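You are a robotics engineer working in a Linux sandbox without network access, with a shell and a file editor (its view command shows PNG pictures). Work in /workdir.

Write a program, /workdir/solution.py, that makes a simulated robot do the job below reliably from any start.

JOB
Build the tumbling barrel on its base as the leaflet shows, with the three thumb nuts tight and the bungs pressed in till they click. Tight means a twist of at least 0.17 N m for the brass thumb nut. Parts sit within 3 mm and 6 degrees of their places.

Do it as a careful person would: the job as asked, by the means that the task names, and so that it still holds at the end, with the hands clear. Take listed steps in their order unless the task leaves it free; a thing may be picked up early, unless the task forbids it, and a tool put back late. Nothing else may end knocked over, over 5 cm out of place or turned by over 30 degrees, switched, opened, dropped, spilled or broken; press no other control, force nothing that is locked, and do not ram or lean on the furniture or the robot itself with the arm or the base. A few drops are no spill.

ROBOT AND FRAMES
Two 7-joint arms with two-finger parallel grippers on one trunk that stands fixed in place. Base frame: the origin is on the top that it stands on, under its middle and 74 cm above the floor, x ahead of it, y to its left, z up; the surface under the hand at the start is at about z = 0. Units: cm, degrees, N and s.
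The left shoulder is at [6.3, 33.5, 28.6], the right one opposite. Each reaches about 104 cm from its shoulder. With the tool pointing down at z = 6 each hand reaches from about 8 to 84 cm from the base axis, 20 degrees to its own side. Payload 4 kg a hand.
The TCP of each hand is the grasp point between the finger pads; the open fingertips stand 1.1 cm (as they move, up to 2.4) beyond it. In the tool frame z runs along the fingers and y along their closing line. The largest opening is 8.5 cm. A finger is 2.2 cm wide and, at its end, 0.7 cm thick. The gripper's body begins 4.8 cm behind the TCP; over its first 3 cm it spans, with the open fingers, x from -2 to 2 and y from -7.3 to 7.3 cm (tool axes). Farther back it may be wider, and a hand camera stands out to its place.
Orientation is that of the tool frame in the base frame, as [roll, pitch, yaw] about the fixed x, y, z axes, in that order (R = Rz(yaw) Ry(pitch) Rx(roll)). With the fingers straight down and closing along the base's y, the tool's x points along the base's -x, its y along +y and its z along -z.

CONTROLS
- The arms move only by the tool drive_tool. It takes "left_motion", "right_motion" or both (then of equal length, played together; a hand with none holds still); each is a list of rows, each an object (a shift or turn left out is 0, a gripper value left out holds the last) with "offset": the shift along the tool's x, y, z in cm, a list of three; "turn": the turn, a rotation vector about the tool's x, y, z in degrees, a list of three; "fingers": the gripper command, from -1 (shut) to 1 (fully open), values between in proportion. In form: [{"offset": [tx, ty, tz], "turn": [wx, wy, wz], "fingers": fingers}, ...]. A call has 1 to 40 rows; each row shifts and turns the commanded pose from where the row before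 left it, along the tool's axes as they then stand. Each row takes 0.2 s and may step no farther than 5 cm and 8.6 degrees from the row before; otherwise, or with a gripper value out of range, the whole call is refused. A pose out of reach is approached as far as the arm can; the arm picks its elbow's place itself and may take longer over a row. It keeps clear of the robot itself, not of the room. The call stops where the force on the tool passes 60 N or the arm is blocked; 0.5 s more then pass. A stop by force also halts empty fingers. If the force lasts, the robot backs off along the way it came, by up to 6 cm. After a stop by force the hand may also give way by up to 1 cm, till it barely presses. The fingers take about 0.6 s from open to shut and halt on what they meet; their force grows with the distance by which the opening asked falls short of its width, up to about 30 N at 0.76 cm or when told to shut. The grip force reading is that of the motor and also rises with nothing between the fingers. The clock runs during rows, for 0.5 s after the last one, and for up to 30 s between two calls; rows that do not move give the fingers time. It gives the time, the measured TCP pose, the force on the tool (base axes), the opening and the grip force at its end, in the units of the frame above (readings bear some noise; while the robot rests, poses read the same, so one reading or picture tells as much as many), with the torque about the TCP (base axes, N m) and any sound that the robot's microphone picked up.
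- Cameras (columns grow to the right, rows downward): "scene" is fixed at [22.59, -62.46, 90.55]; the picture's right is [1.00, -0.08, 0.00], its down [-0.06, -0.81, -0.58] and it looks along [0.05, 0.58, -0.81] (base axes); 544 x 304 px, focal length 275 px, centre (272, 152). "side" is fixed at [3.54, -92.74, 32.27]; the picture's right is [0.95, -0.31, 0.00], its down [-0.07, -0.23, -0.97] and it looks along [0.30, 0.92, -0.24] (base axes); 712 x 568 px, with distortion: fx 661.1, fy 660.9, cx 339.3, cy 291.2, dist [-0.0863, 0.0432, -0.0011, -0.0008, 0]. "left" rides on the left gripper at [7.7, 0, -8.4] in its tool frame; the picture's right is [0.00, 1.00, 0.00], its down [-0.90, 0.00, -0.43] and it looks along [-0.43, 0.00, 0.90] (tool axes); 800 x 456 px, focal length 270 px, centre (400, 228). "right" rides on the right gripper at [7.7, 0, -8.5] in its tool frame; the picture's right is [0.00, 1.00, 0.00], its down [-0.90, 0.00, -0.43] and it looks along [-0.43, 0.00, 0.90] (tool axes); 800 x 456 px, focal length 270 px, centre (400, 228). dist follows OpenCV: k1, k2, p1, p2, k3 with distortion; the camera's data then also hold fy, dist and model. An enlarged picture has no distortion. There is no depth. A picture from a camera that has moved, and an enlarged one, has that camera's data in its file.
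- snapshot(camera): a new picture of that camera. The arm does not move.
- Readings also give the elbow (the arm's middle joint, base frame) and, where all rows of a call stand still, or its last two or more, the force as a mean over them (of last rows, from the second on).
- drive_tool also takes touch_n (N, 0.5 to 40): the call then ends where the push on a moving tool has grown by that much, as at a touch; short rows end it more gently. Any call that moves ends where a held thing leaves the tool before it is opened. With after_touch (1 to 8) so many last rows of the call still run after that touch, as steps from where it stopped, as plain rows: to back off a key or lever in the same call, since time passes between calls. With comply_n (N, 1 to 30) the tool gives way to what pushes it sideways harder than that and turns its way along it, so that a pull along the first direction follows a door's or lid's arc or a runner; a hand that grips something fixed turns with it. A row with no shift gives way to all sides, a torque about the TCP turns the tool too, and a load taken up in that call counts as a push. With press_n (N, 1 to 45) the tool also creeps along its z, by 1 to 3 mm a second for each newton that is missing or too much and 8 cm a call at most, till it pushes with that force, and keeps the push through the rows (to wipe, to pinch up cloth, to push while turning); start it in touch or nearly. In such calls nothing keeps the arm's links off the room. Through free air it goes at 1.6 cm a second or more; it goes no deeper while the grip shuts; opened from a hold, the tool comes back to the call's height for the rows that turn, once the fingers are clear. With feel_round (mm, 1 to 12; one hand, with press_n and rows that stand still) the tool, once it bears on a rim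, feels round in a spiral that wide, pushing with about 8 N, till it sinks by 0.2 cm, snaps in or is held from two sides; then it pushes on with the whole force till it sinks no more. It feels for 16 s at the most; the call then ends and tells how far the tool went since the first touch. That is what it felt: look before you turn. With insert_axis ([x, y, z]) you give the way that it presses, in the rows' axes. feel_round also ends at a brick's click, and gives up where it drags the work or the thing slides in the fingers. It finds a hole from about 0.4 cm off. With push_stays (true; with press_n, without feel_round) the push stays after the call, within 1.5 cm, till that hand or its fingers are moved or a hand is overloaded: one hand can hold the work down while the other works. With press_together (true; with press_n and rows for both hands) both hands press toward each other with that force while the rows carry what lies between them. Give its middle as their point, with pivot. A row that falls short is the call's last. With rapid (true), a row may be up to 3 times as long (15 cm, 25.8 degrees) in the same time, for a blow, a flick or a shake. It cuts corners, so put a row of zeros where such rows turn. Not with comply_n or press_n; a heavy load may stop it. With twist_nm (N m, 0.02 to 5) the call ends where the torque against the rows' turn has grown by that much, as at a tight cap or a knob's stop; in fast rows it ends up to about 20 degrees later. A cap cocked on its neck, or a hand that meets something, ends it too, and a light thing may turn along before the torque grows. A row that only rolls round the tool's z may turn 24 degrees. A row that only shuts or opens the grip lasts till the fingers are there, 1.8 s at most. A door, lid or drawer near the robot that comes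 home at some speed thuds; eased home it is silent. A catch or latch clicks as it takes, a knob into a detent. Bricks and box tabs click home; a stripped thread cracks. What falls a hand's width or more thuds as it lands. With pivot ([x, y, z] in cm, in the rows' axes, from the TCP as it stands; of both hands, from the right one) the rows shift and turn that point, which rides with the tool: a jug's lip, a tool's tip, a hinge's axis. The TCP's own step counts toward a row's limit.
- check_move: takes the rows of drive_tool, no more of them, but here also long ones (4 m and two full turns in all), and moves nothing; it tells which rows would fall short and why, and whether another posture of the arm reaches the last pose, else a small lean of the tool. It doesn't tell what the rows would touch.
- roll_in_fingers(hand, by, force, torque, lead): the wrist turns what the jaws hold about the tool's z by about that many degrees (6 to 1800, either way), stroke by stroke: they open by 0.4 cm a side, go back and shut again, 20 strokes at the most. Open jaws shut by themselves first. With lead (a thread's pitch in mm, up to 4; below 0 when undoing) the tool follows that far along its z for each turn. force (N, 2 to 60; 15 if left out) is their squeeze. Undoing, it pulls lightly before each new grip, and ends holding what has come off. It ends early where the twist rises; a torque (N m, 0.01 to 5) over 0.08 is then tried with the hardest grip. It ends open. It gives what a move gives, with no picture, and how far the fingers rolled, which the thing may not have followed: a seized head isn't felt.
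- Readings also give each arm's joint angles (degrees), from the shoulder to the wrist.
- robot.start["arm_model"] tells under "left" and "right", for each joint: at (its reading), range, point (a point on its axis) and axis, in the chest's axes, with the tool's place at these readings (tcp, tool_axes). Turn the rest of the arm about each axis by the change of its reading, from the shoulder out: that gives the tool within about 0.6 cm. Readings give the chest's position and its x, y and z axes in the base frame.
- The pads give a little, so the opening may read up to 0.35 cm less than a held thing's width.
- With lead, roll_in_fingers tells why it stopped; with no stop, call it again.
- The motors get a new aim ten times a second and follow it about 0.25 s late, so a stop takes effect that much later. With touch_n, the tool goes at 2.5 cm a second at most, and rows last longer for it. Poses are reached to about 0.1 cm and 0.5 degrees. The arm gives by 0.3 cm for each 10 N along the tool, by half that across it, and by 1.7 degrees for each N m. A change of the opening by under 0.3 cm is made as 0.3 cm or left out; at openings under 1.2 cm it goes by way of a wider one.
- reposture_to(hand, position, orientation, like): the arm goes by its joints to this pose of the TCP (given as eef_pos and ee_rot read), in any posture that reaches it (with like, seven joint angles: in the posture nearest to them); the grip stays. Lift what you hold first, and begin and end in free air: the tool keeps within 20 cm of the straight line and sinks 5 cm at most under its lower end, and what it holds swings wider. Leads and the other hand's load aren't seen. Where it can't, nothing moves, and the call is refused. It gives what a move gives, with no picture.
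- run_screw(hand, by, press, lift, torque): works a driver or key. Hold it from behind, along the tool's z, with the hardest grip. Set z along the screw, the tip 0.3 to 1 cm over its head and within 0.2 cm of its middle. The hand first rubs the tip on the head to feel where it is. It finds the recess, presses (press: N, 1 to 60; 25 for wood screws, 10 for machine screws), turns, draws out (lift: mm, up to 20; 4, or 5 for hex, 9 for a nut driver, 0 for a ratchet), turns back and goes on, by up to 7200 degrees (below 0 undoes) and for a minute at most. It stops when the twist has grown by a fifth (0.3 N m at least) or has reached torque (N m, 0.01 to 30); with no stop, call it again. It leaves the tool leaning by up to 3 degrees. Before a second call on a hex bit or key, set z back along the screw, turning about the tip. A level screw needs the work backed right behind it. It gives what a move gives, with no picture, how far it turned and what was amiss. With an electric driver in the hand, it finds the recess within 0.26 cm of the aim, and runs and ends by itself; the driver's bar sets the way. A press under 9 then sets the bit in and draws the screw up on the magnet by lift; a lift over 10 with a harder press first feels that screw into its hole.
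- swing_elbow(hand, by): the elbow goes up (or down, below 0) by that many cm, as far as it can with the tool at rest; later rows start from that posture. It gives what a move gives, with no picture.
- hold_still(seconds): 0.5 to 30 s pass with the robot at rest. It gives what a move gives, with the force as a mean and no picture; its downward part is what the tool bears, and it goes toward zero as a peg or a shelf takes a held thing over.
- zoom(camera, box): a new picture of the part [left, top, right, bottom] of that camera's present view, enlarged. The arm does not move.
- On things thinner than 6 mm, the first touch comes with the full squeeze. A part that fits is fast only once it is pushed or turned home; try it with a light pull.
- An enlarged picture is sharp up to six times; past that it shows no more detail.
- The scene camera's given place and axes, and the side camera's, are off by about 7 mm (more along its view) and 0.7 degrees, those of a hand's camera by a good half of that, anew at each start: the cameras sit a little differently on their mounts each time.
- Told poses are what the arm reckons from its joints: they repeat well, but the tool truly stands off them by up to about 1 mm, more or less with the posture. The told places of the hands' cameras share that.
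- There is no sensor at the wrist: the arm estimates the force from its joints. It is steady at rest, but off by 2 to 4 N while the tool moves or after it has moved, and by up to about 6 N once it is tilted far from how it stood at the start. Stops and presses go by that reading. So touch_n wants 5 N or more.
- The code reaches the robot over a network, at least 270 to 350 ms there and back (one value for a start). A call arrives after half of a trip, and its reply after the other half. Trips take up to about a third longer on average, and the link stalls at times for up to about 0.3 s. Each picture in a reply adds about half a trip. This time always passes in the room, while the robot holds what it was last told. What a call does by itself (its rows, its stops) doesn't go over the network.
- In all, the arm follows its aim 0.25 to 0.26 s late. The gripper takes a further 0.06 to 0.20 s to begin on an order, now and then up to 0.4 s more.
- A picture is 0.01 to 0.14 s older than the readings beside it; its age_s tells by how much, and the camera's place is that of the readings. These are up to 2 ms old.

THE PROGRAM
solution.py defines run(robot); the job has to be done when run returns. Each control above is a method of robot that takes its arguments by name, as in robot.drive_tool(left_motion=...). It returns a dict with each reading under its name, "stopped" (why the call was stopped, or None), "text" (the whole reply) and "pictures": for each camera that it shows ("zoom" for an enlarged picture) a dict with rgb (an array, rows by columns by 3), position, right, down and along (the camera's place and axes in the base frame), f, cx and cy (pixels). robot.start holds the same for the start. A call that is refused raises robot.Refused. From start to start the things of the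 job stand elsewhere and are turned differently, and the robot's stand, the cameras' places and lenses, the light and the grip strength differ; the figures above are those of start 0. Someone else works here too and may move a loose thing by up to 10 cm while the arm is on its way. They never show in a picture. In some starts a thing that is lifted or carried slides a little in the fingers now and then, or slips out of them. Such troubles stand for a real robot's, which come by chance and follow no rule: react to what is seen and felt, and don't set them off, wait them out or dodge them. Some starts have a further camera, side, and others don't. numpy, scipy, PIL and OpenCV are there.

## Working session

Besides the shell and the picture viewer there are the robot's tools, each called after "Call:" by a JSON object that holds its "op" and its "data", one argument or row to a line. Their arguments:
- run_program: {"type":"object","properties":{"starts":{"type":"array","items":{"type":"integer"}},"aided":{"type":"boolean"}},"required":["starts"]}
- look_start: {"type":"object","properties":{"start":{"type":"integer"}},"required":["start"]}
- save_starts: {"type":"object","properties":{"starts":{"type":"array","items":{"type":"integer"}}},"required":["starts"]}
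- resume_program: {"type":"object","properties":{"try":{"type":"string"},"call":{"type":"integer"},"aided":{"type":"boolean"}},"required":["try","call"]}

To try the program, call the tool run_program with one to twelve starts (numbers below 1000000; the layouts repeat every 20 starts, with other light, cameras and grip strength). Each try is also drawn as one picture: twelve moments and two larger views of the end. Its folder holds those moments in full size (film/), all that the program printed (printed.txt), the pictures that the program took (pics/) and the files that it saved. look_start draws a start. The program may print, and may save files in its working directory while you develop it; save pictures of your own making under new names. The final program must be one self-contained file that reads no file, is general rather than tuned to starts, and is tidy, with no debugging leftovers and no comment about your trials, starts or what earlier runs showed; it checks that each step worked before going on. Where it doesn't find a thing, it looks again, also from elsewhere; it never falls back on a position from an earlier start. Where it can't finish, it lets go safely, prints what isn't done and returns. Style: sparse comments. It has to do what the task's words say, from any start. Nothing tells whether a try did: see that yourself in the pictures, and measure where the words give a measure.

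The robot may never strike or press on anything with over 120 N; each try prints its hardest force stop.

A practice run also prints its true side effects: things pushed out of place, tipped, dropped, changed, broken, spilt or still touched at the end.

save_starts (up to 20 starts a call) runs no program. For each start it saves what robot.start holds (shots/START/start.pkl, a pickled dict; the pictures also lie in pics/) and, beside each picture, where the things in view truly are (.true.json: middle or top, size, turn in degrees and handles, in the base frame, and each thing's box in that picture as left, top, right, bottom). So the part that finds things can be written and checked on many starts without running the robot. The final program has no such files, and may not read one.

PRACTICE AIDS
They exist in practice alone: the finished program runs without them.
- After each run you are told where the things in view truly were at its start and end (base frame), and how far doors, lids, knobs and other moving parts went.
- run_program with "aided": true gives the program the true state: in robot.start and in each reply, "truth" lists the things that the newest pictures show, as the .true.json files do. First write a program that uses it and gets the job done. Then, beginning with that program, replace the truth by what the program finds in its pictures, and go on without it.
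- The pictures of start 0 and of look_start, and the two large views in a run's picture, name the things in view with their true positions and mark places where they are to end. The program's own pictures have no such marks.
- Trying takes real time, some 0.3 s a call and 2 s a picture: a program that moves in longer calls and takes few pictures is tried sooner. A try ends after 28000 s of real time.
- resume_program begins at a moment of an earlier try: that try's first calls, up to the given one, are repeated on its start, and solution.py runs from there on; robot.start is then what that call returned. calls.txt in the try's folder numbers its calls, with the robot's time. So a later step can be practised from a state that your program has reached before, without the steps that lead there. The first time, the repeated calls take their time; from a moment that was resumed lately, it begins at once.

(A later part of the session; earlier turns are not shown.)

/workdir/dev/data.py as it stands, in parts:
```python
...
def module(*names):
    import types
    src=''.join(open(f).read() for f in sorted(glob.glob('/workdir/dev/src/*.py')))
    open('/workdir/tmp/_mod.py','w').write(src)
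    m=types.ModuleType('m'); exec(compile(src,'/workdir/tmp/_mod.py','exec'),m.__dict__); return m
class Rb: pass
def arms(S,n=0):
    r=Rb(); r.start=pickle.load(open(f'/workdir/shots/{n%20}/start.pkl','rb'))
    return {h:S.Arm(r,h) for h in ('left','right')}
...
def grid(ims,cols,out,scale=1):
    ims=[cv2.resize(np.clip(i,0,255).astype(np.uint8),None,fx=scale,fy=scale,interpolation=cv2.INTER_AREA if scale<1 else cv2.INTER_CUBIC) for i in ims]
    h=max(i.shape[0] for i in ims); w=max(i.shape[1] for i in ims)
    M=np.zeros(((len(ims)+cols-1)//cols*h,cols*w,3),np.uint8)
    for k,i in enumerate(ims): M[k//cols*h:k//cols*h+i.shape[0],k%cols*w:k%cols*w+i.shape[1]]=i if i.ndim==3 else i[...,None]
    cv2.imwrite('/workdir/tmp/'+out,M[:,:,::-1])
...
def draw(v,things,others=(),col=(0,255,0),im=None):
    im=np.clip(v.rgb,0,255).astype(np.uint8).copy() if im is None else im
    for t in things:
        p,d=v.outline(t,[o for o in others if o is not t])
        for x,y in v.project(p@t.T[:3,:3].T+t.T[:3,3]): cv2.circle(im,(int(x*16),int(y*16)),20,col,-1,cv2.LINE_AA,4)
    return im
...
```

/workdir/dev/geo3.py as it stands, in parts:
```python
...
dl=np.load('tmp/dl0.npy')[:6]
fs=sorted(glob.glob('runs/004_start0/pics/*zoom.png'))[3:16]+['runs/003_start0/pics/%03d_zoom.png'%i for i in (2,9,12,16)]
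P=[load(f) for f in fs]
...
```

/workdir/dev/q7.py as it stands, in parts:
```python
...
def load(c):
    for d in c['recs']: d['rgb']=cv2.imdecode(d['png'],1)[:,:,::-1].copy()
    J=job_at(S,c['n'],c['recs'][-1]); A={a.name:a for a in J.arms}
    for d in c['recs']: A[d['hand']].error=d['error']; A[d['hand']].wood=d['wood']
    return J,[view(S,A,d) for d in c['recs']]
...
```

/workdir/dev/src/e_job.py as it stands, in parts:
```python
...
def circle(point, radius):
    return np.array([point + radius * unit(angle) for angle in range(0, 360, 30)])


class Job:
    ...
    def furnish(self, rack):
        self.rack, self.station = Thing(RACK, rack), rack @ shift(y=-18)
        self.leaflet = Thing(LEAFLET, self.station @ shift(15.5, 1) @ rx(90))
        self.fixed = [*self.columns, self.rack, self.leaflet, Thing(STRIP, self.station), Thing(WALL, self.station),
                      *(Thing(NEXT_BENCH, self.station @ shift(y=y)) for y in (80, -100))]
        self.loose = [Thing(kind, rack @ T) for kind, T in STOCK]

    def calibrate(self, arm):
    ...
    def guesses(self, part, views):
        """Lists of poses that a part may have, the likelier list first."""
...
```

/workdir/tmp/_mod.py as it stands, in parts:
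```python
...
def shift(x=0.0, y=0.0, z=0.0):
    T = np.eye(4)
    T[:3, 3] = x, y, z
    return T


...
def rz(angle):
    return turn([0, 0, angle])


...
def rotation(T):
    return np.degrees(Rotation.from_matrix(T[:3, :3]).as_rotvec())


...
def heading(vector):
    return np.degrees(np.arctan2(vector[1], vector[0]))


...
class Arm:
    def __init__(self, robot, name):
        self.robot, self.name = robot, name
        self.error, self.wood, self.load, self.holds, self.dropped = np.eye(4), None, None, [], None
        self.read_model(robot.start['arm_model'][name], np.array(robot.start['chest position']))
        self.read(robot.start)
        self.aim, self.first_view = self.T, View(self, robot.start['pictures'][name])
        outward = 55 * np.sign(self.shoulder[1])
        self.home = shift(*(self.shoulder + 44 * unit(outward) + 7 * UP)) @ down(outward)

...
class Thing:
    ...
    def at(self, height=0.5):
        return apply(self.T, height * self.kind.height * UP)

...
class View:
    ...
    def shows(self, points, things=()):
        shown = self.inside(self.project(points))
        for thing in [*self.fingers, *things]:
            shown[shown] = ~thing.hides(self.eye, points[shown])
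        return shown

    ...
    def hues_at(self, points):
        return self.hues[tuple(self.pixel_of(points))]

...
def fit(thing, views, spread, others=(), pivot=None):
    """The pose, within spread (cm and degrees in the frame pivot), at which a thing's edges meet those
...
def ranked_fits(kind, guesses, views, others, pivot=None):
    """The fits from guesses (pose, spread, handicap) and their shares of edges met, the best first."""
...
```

View /workdir/runs/057_start337/film.png

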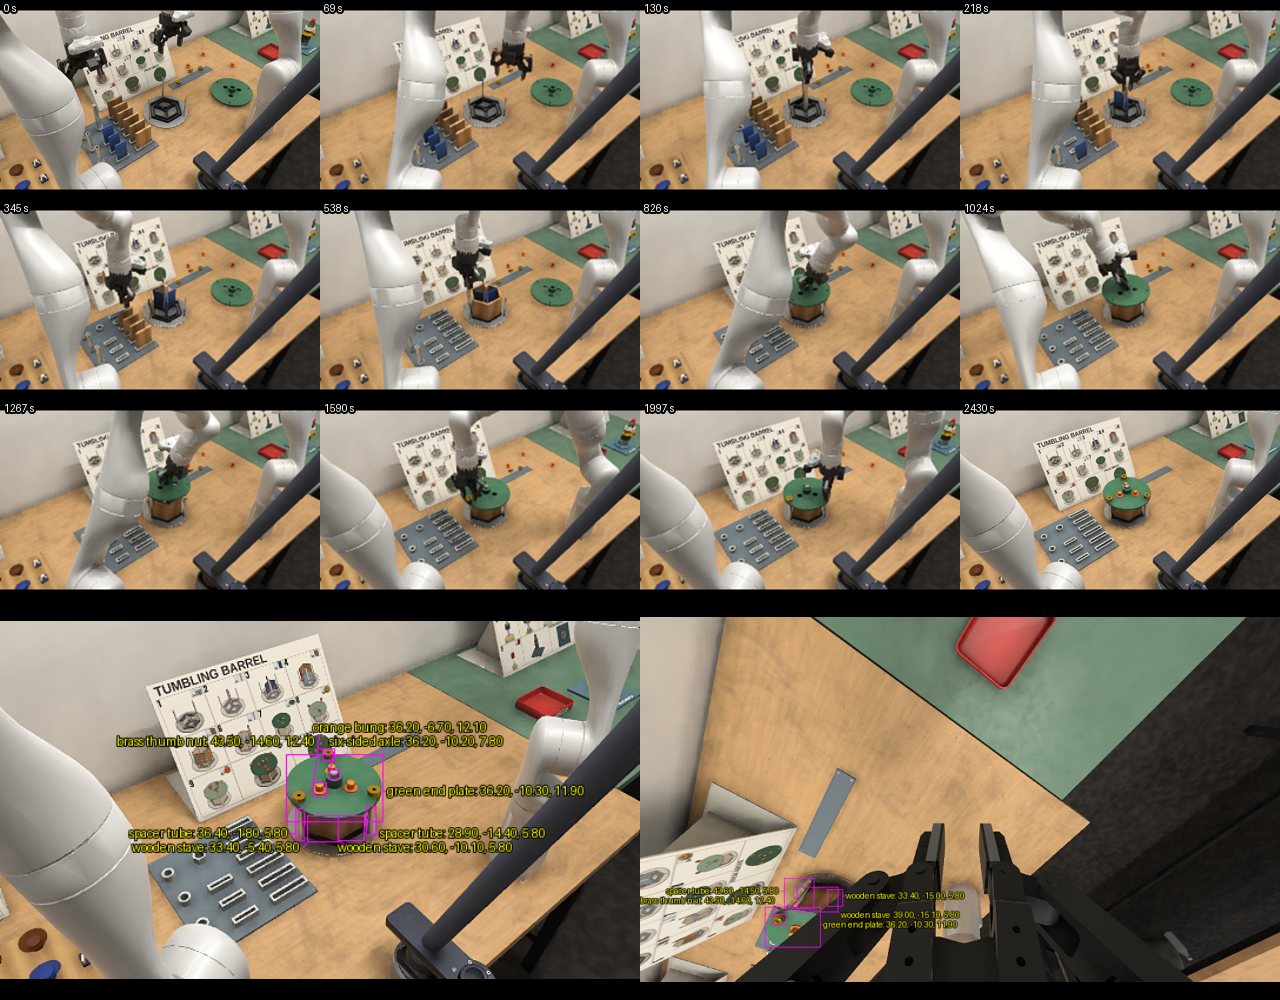

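```bash
cd /workdir && cat > dev/t8.py <<'E'
from data import *
import json
ims=[]
for run in sorted(glob.glob('/workdir/runs/057_*')):
    im=cv2.imread(sorted(glob.glob(run+'/film/*.png'))[-1])[:,:,::-1].copy()
    h=np.log(im+10.); g=((h[...,1]-h[...,0]>0.25)&(h[...,1]-h[...,2]>0.1)).astype(np.float32); o=((h[...,0]-h[...,1]>0.55)).astype(np.float32)
    s=cv2.blur(g,(41,31))*cv2.blur(o,(41,31)); y,x=np.unravel_index(s.argmax(),s.shape)
    x=int(np.clip(x,55,im.shape[1]-55)); y=int(np.clip(y+8,45,im.shape[0]-45))
    c=cv2.resize(im[y-45:y+45,x-55:x+55],None,fx=3,fy=3,interpolation=cv2.INTER_CUBIC); cv2.putText(c,run[-3:],(5,25),0,0.8,(255,255,0),2); ims.append(c)
grid(ims,4,'b.png')
for f in sorted(glob.glob('/workdir/runs/057_start337/pics/*_zoom.json')):
    n=int(f.split('/')[-1][:3])
    if 295<n<400 or 630<n<690: d=json.load(open(f)); print(n,np.round(d['position'],2).tolist(),end='; ')
E
cd dev && python3 t8.py; awk '$2>590 && $2<760' ../runs/057_start337/calls.txt | awk '{printf "%s:%s%s ",$1,$2,substr($4,1,1)}'
```

```text
297 [36.58, -9.34, 28.99]; 299 [36.48, -9.38, 16.71]; 303 [36.45, -9.52, 23.52]; 307 [40.29, 30.97, 23.97]; 309 [40.33, 31.05, 16.69]; 314 [23.78, -19.9, 31.54]; 316 [23.54, -19.73, 29.05]; 318 [23.63, -19.74, 16.82]; 322 [23.6, -19.82, 23.57]; 327 [29.57, 16.63, 24.01]; 329 [29.49, 16.69, 16.64]; 334 [50.5, -18.08, 31.39]; 336 [50.49, -18.17, 29.1]; 340 [50.48, -18.19, 16.81]; 344 [50.44, -18.11, 23.64]; 349 [26.89, -40.04, 30.05]; 351 [39.14, -21.91, 17.96]; 354 [27.31, -45.05, 19.51]; 356 [27.22, -45.09, 15.2]; 359 [27.28, -45.15, 15.16]; 363 [39.18, -9.86, 33.51]; 365 [39.29, -9.95, 30.56]; 367 [39.23, -10.11, 27.21]; 369 [39.27, -10.22, 27.19]; 371 [39.25, -10.3, 27.17]; 373 [39.25, -10.24, 27.14]; 374 [39.21, -10.23, 27.14]; 377 [39.29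, -9.82, 30.26]; 379 [39.25, -10.05, 30.99]; 381 [39.23, -9.97, 27.14]; 383 [39.22, -10.07, 27.13]; 385 [39.24, -10.2, 27.12]; 387 [39.25, -10.24, 27.1]; 388 [39.24, -10.24, 27.1]; 390 [39.18, -9.76, 30.16]; 392 [39.19, -9.96, 30.8]; 395 [39.32, -10.0, 27.11]; 397 [39.28, -10.06, 27.11]; 399 [39.25, -10.1, 27.1]; 631 [38.84, -10.0, 26.97]; 633 [38.89, -10.02, 26.96]; 635 [38.93, -10.13, 26.95]; 637 [38.9, -10.15, 26.94]; 638 [38.88, -10.14, 26.93]; 640 [38.88, -9.89, 30.07]; 642 [38.94, -10.0, 30.68]; 644 [39.0, -10.23, 26.93]; 646 [38.99, -10.25, 26.95]; 648 [39.01, -10.32, 26.93]; 650 [38.98, -10.32, 26.91]; 651 [38.97, -10.3, 26.91]; 654 [38.93, -9.74, 30.05]; 656 [38.93, -10.1, 30.72]; 658 [38.89, -9.84, 26.95]; 660 [38.88, -9.9, 26.92]; 662 [38.87, -9.97, 26.93]; 664 [38.89, -9.94, 26.91]; 665 [38.88, -9.92, 26.9]; 667 [38.9, -9.92, 30.07]; 669 [38.95, -9.95, 30.66]; 671 [39.14, -10.04, 26.9]; 673 [39.16, -10.08, 26.88]; 675 [39.21, -10.22, 26.86]; 677 [39.17, -10.2, 26.85]; 678 [39.13, -10.19, 26.86]; 680 [38.94, -9.78, 30.09]; 682 [38.86, -10.05, 30.73]; 684 [38.8, -9.97, 26.86]; 687 [38.77, -10.07, 26.86]; 689 [38.82, -10.12, 26.87]; 278:591.1d 279:592.4d 280:593.7d 281:594.0z 282:596.3d 283:597.5d 284:602.5d 285:602.9z 286:607.4d 287:607.8z 288:609.7d 289:612.0d 290:616.8d 291:617.9d 292:618.2z 293:621.0d 294:621.3z 295:628.2d 296:629.7d 297:630.0z 298:632.0d 299:633.3d 300:634.6d 301:634.9z 302:637.2d 303:638.6d 304:642.6d 305:643.7d 306:644.0z 307:649.2d 308:649.5z 309:652.0s 310:658.2d 311:658.6z 312:662.0d 313:662.4z 314:664.2d 315:664.6z 316:667.0d 317:669.1d 318:674.9d 319:675.2z 320:678.3d 321:678.6z 322:682.4d 323:682.8z 324:687.7d 325:688.1z 326:693.1d 327:693.4z 328:698.5d 329:698.8z 330:699.9z 331:703.2d 332:703.5z 333:705.7d 334:706.0z 335:710.0d 336:710.4z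 337:715.4d 338:715.7z 339:720.6d 340:721.0z 341:726.0d 342:726.4z 343:727.4z 344:730.9d 345:731.2z 346:733.4d 347:733.7z 348:737.5d 349:737.9z 350:743.0d 351:743.3z 352:748.2d 353:748.6z 354:753.5d 355:753.9z 356:755.0z 357:758.4d 358:758.8z 
```

View /workdir/tmp/b.png

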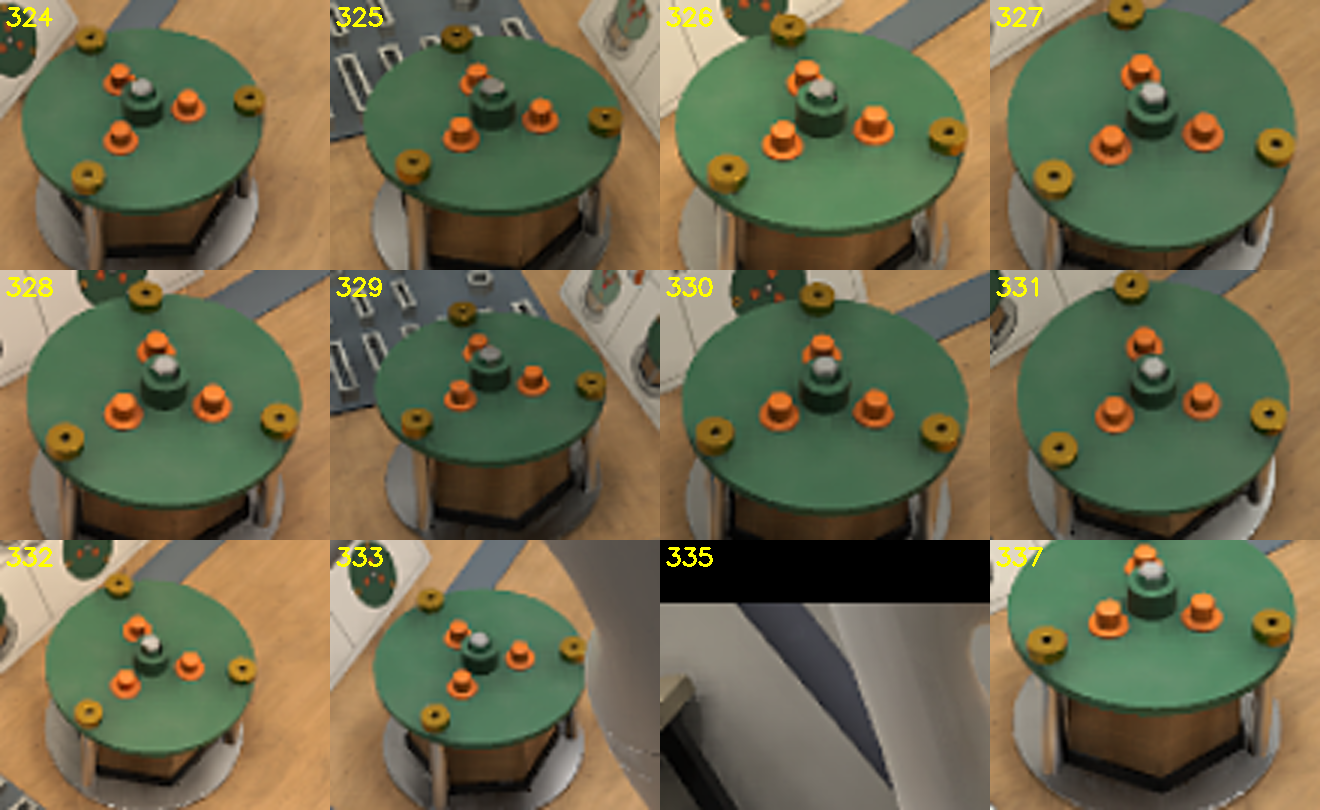

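```bash
cd /workdir && cat > dev/t9.py <<'E'
from data import *
import json
P='/workdir/runs/057_start337/pics/'; ims=[]
for f in sorted(glob.glob(P+'*_zoom.json')):
    n=int(f.split('/')[-1][:3])
    if 400<n<630 or 690<n<770: d=json.load(open(f)); print(n,np.round(d['position'],1).tolist()[1:],end=' ')
for n in (363,365,367,374):
    im=cv2.imread(P+'%03d_zoom.png'%n)[:,:,::-1].copy(); cv2.putText(im,str(n),(5,25),0,0.8,(255,255,0),2); ims.append(im)
for r,k in (('335',-1),('337',6)):
    ims.append(cv2.resize(cv2.imread(sorted(glob.glob('/workdir/runs/057_start%s/film/*.png'%r))[k])[:,:,::-1],(800,456)))
grid(ims,2,'b.png',0.9)
E
cd dev && python3 t9.py
```

```text
401 [-10.1, 27.1] 402 [-10.1, 27.1] 404 [-9.8, 30.3] 406 [-9.9, 30.8] 408 [-10.0, 27.1] 410 [-10.2, 27.1] 412 [-10.2, 27.1] 415 [-10.2, 27.1] 416 [-10.2, 27.1] 418 [-9.7, 30.2] 420 [-9.9, 30.8] 422 [-10.1, 27.1] 424 [-10.2, 27.0] 426 [-10.2, 27.0] 428 [-10.3, 27.0] 429 [-10.3, 27.0] 431 [-9.9, 30.2] 433 [-9.9, 30.8] 435 [-9.9, 27.0] 438 [-9.9, 27.0] 440 [-10.0, 27.0] 442 [-10.0, 27.0] 443 [-10.0, 27.0] 445 [-9.8, 30.2] 447 [-10.0, 30.8] 449 [-10.1, 27.0] 451 [-10.1, 27.0] 453 [-10.2, 27.0] 455 [-10.2, 27.0] 456 [-10.2, 27.0] 458 [-9.7, 30.2] 461 [-10.0, 30.7] 463 [-9.9, 29.3] 465 [-10.0, 27.0] 467 [-10.2, 26.9] 469 [-10.1, 26.9] 470 [-10.1, 26.9] 475 [-12.4, 33.2] 477 [-12.4, 31.0] 479 [-12.5, 27.2] 481 [-12.5, 27.2] 484 [-12.5, 27.2] 486 [-12.5, 27.2] 487 [-12.5, 27.2] 489 [-12.3, 30.3] 491 [-12.4, 30.9] 493 [-12.4, 27.2] 495 [-12.5, 27.2] 497 [-12.5, 27.2] 499 [-12.5, 27.2] 500 [-12.5, 27.2] 502 [-12.3, 30.2] 504 [-12.3, 30.8] 506 [-12.5, 27.2] 509 [-12.5, 27.2] 511 [-12.5, 27.2] 513 [-12.6, 27.1] 514 [-12.5, 27.1] 516 [-12.2, 30.2] 518 [-12.4, 30.8] 520 [-12.2, 27.2] 522 [-12.3, 27.1] 524 [-12.3, 27.1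] 526 [-12.3, 27.1] 527 [-12.3, 27.1] 529 [-12.2, 30.2] 531 [-12.2, 30.9] 533 [-12.3, 27.1] 536 [-12.3, 27.1] 538 [-12.3, 27.1] 540 [-12.3, 27.1] 541 [-12.2, 27.1] 543 [-12.2, 30.3] 545 [-12.2, 30.8] 547 [-12.3, 27.1] 549 [-12.4, 27.1] 551 [-12.5, 27.0] 553 [-12.4, 27.0] 554 [-12.4, 27.0] 556 [-12.1, 30.1] 558 [-12.2, 30.8] 560 [-12.5, 27.0] 563 [-12.5, 27.0] 565 [-12.5, 27.0] 567 [-12.6, 27.0] 568 [-12.5, 27.0] 570 [-12.2, 30.0] 572 [-12.3, 30.8] 574 [-12.1, 29.4] 576 [-12.1, 29.4] 578 [-12.1, 29.4] 580 [-12.1, 29.4] 581 [-12.1, 29.4] 586 [-10.1, 33.1] 588 [-10.0, 30.8] 590 [-10.1, 27.0] 593 [-10.1, 27.0] 595 [-10.2, 27.0] 597 [-10.2, 27.0] 598 [-10.2, 27.0] 600 [-9.9, 30.2] 602 [-10.1, 30.8] 604 [-10.0, 27.0] 606 [-10.1, 27.0] 608 [-10.1, 27.0] 610 [-10.1, 27.0] 611 [-10.1, 27.0] 613 [-10.0, 30.2] 615 [-10.1, 30.8] 617 [-10.0, 27.0] 619 [-10.1, 26.9] 622 [-10.1, 26.9] 624 [-10.2, 26.9] 625 [-10.1, 26.9] 627 [-9.9, 30.1] 629 [-10.0, 30.6] 691 [-10.2, 26.9] 692 [-10.2, 26.9] 697 [-34.8, 33.1] 699 [-34.6, 15.8] 705 [-30.5, 30.1] 707 [-18.0, 24.9] 710 [-37.6, 18.4] 712 [-37.9, 13.8] 717 [-10.2, 32.4] 719 [-10.0, 29.3] 721 [-10.0, 23.9] 723 [-10.1, 23.9] 727 [-10.0, 27.4] 732 [-28.0, 19.8] 734 [-27.1, 21.1] 741 [-29.9, 15.0] 743 [-29.8, 11.5] 747 [5.2, 28.2] 749 [5.2, 24.4] 765 [1.4, 25.8] 769 [-31.8, 18.2] 
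```

View /workdir/tmp/b.png

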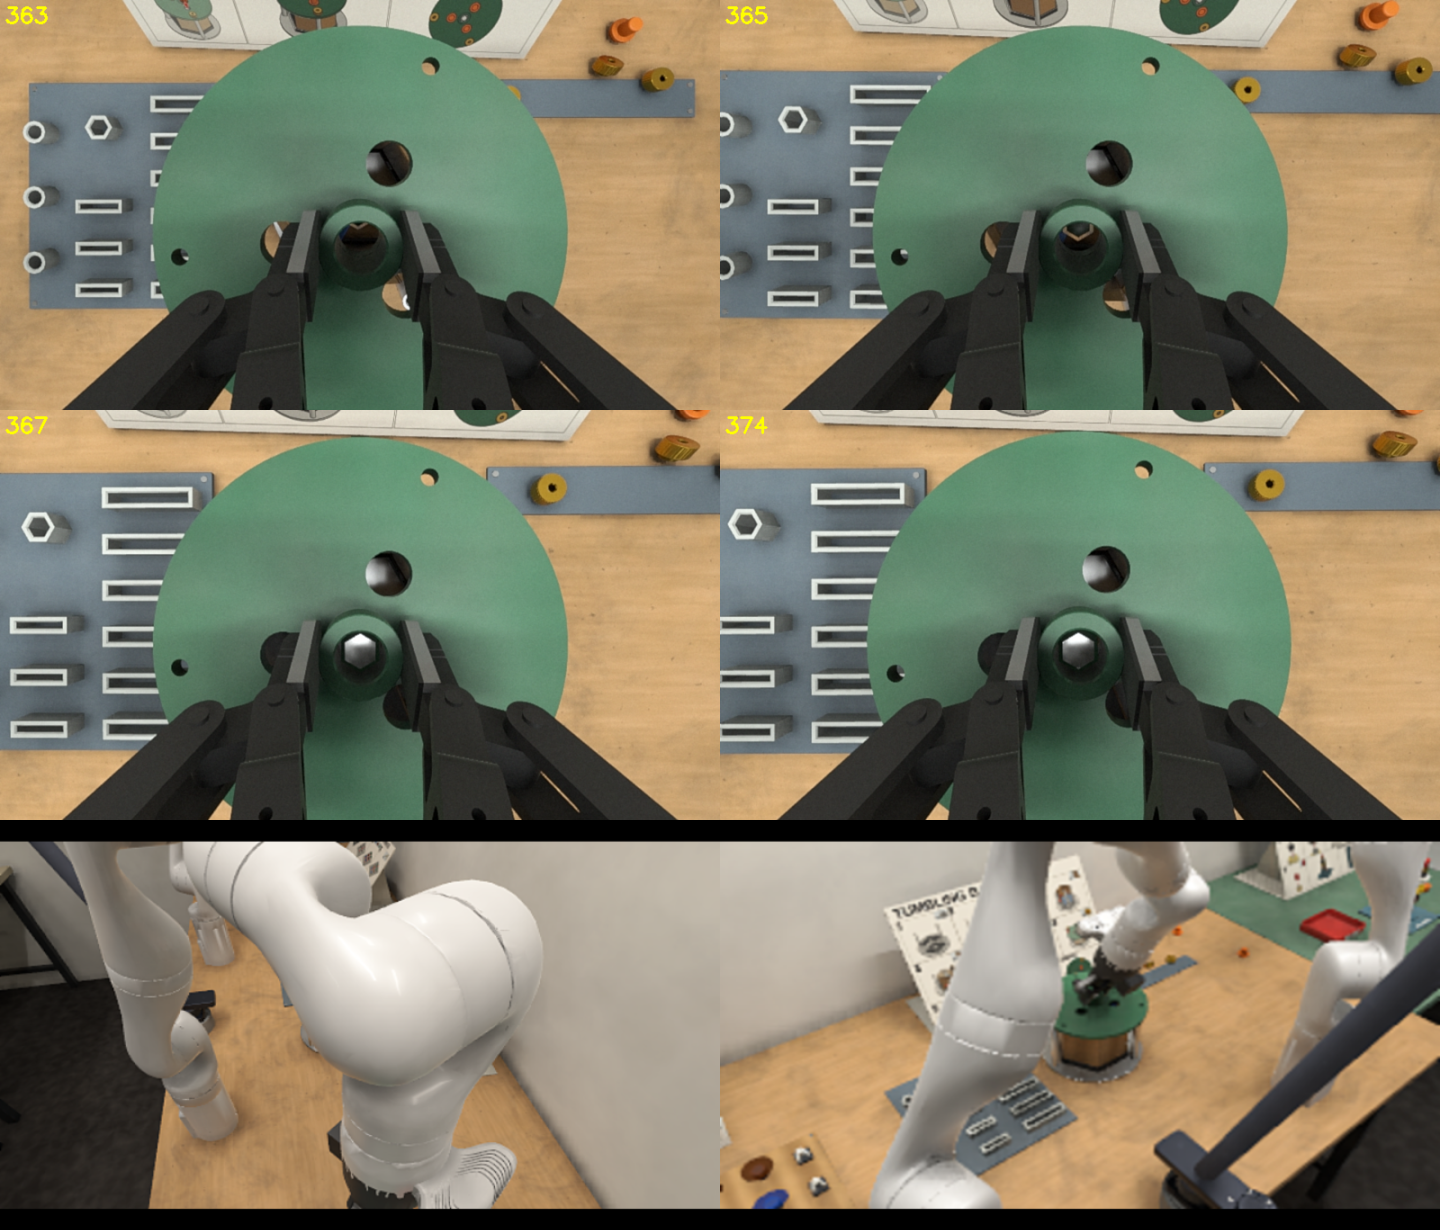

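```bash
cd /workdir && cat > dev/t10.py <<'E'
from data import *
import json,time
S=module(); P='/workdir/runs/057_start337/pics/'
r=Rb(); r.start=pickle.load(open('/workdir/shots/17/start.pkl','rb'))
def pic(name):
    d=json.load(open(P+name+'.json')); d['rgb']=cv2.imread(P+name+'.png')[:,:,::-1].copy(); return d
r.start['pictures']['right']=pic('000_right')
J=S.Job(r); arm=J.arms[0]; J.base=S.Thing(S.BASE,S.shift(36.5,-10)); J.built=[J.base]; J.furnish(S.shift(36.5,8))
vs=[S.View(arm,pic('%03d_zoom'%n)) for n in (16,18,21,23)]
print(S.calibrate(arm,vs,J.base,J.fixed+J.loose),arm.error[:3,3],S.rotation(arm.error))
rim=np.r_[S.circle(J.base.at(0),10.5),S.circle(J.base.at(0),12)]
arm.wood=np.median(np.concatenate([v.hues_at(rim[v.shows(rim,J.things)]) for v in vs]),0); J.loose=[]
pickle.dump((arm.error,arm.wood),open('/workdir/tmp/cal337.pkl','wb'))
vs=[S.View(arm,pic('%03d_zoom'%n)) for n in (349,351)]
rng=np.random.default_rng(0)
for k in range(3):
    part=S.Thing(S.PLATE,S.shift(27.1+rng.normal(0,.5),-42.3+rng.normal(0,.5)))
    g=next(J.guesses(part,vs))
    print([('%.0f'%S.heading(T[:,0]),'%.3f'%s) for T,s in S.ranked_fits(S.PLATE,g,vs,J.things)])
T=S.ranked_fits(S.PLATE,g,vs,J.things)[0][0]; T0=S.shift(*T[:3,3])
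print([(a,'%.3f'%S.fit(S.Thing(S.PLATE,T0@S.rz(a)),vs,(0.1,0.1,0.05,0.2,0.2,1.5))[1]) for a in range(44,84,3)])
ims=[draw(v,[S.Thing(S.PLATE,T)]) for v in vs]
ims+=[cv2.imread(f)[:,:,::-1] for f in sorted(glob.glob('/workdir/runs/057_start335/pics/*_zoom.png'))[-9::8]]
grid(ims,2,'b.png',0.9)
E
cd dev && python3 t10.py
```

```text
True [-0.13 -0.16 -1.03] [-0.13 -0.03 -0.15]
[('32', '0.197'), ('32', '0.176'), ('-2', '0.163'), ('-4', '0.126'), ('66', '0.106'), ('45', '0.097'), ('86', '0.083')]
[('32', '0.197'), ('32', '0.176'), ('4', '0.165'), ('-4', '0.126'), ('66', '0.106'), ('45', '0.097'), ('86', '0.083')]
[('32', '0.197'), ('32', '0.176'), ('-2', '0.164'), ('-4', '0.126'), ('66', '0.106'), ('45', '0.097'), ('86', '0.083')]
[(44, '0.156'), (47, '0.141'), (50, '0.137'), (53, '0.136'), (56, '0.131'), (59, '0.131'), (62, '0.125'), (65, '0.125'), (68, '0.127'), (71, '0.124'), (74, '0.125'), (77, '0.126'), (80, '0.130'), (83, '0.126')]
```

View /workdir/tmp/b.png

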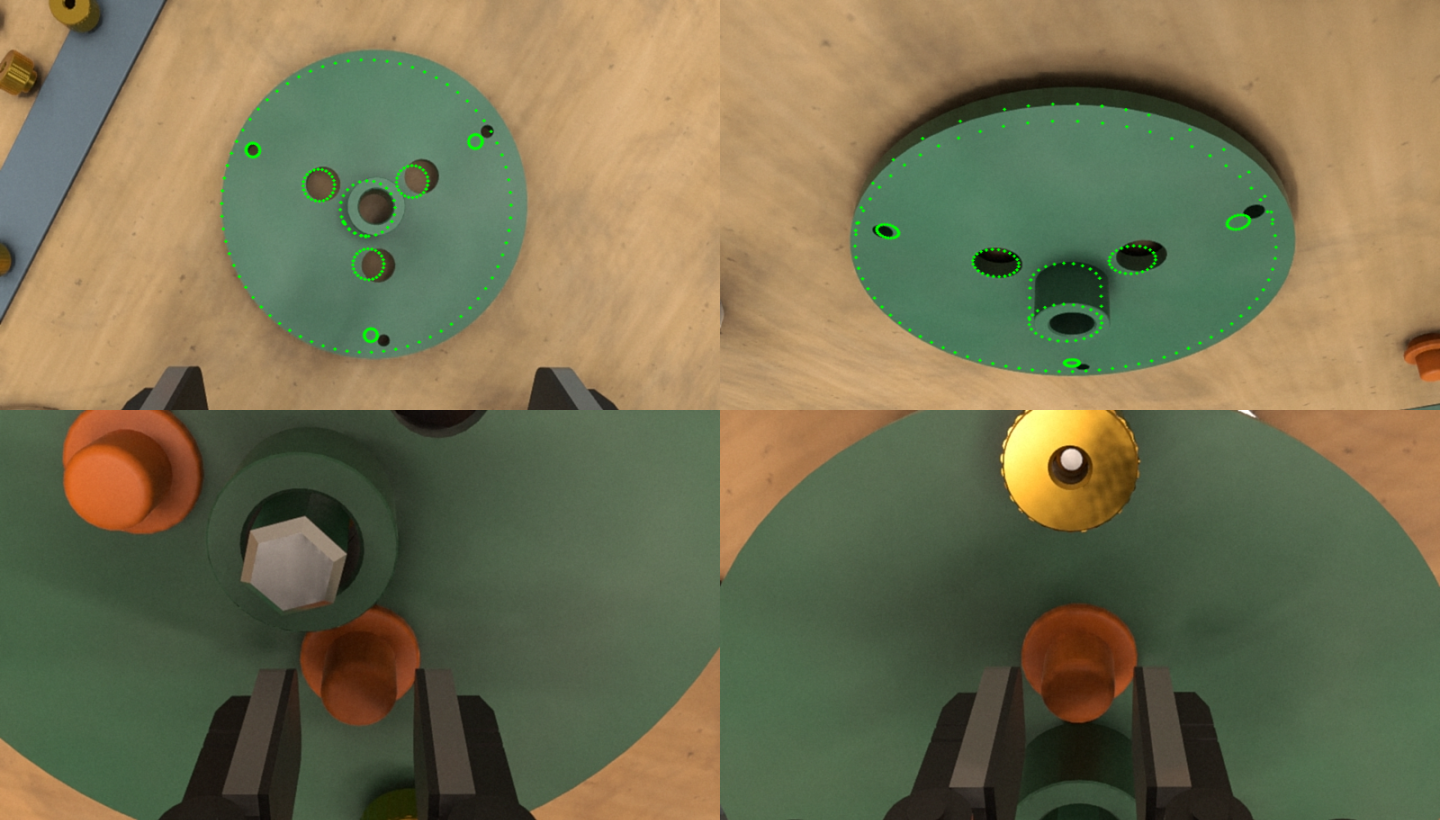

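```bash
cd /workdir && wc -l solution.py && cmp solution.py bak/solution_clean3.py && echo same-as-tested && python3 -m py_compile solution.py && echo compiles && grep -nE "open\(|imread|pickle|truth|np\.load|imwrite|\.save\(" solution.py | head; echo ---; grep -nE "#" solution.py | head -60; ls runs | tail -14
```

```text
1824 solution.py
same-as-tested
compiles
---
23:# ---------------------------------------------------------------- poses (4 x 4)
111:# ---------------------------------------------------------------- arms
311:# ---------------------------------------------------------------- shapes
534:# Where the parts stand in the rack, and where they go on the base.
572:    # Across a finger: z, half its breadth, its inner and its outer side.
593:# ---------------------------------------------------------------- pictures
964:# ---------------------------------------------------------------- the job
1024:    # ------------------------------------------------------------ moving
1111:    # ------------------------------------------------------------ finding things
1221:        # The flanks of upright metal mirror the bench.
1273:        # Brass mirrors the bungs, so one part may be listed as two.
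1330:    # ------------------------------------------------------------ taking parts
1530:    # ------------------------------------------------------------ pushing parts
1638:    # ------------------------------------------------------------ mounting parts
057_start337
mock_0
mock_1
mock_10
mock_11
mock_13
mock_14
mock_16
mock_2
mock_3
mock_4
mock_5
mock_7
mock_9
```

```bash
cd /workdir && for d in runs/057_*; do echo "== $d"; tail -n 40 $d/printed.txt | cut -c1-200; done
```

```text
== runs/057_start324
nut: it has moved
The barrel is built.
== runs/057_start325
plate: it slipped out of the fingers
plate: it has moved
The barrel is built.
== runs/057_start326
nut: it has moved
The barrel is built.
== runs/057_start327
nut: it slipped out of the fingers
bung: it has moved
The barrel is built.
== runs/057_start328
plate: it slipped out of the fingers
bung: it slipped out of the fingers
The barrel is built.
== runs/057_start329
nut: it slipped out of the fingers
The barrel is built.
== runs/057_start330
The barrel is built.
== runs/057_start331
plate: it has moved
The barrel is built.
== runs/057_start332
The barrel is built.
== runs/057_start333
The barrel is built.
== runs/057_start335
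plate: it slipped out of the fingers
The barrel is built.
== runs/057_start337
plate: it does not go in
plate: it does not go in
plate: it does not go in
The barrel is built.
```

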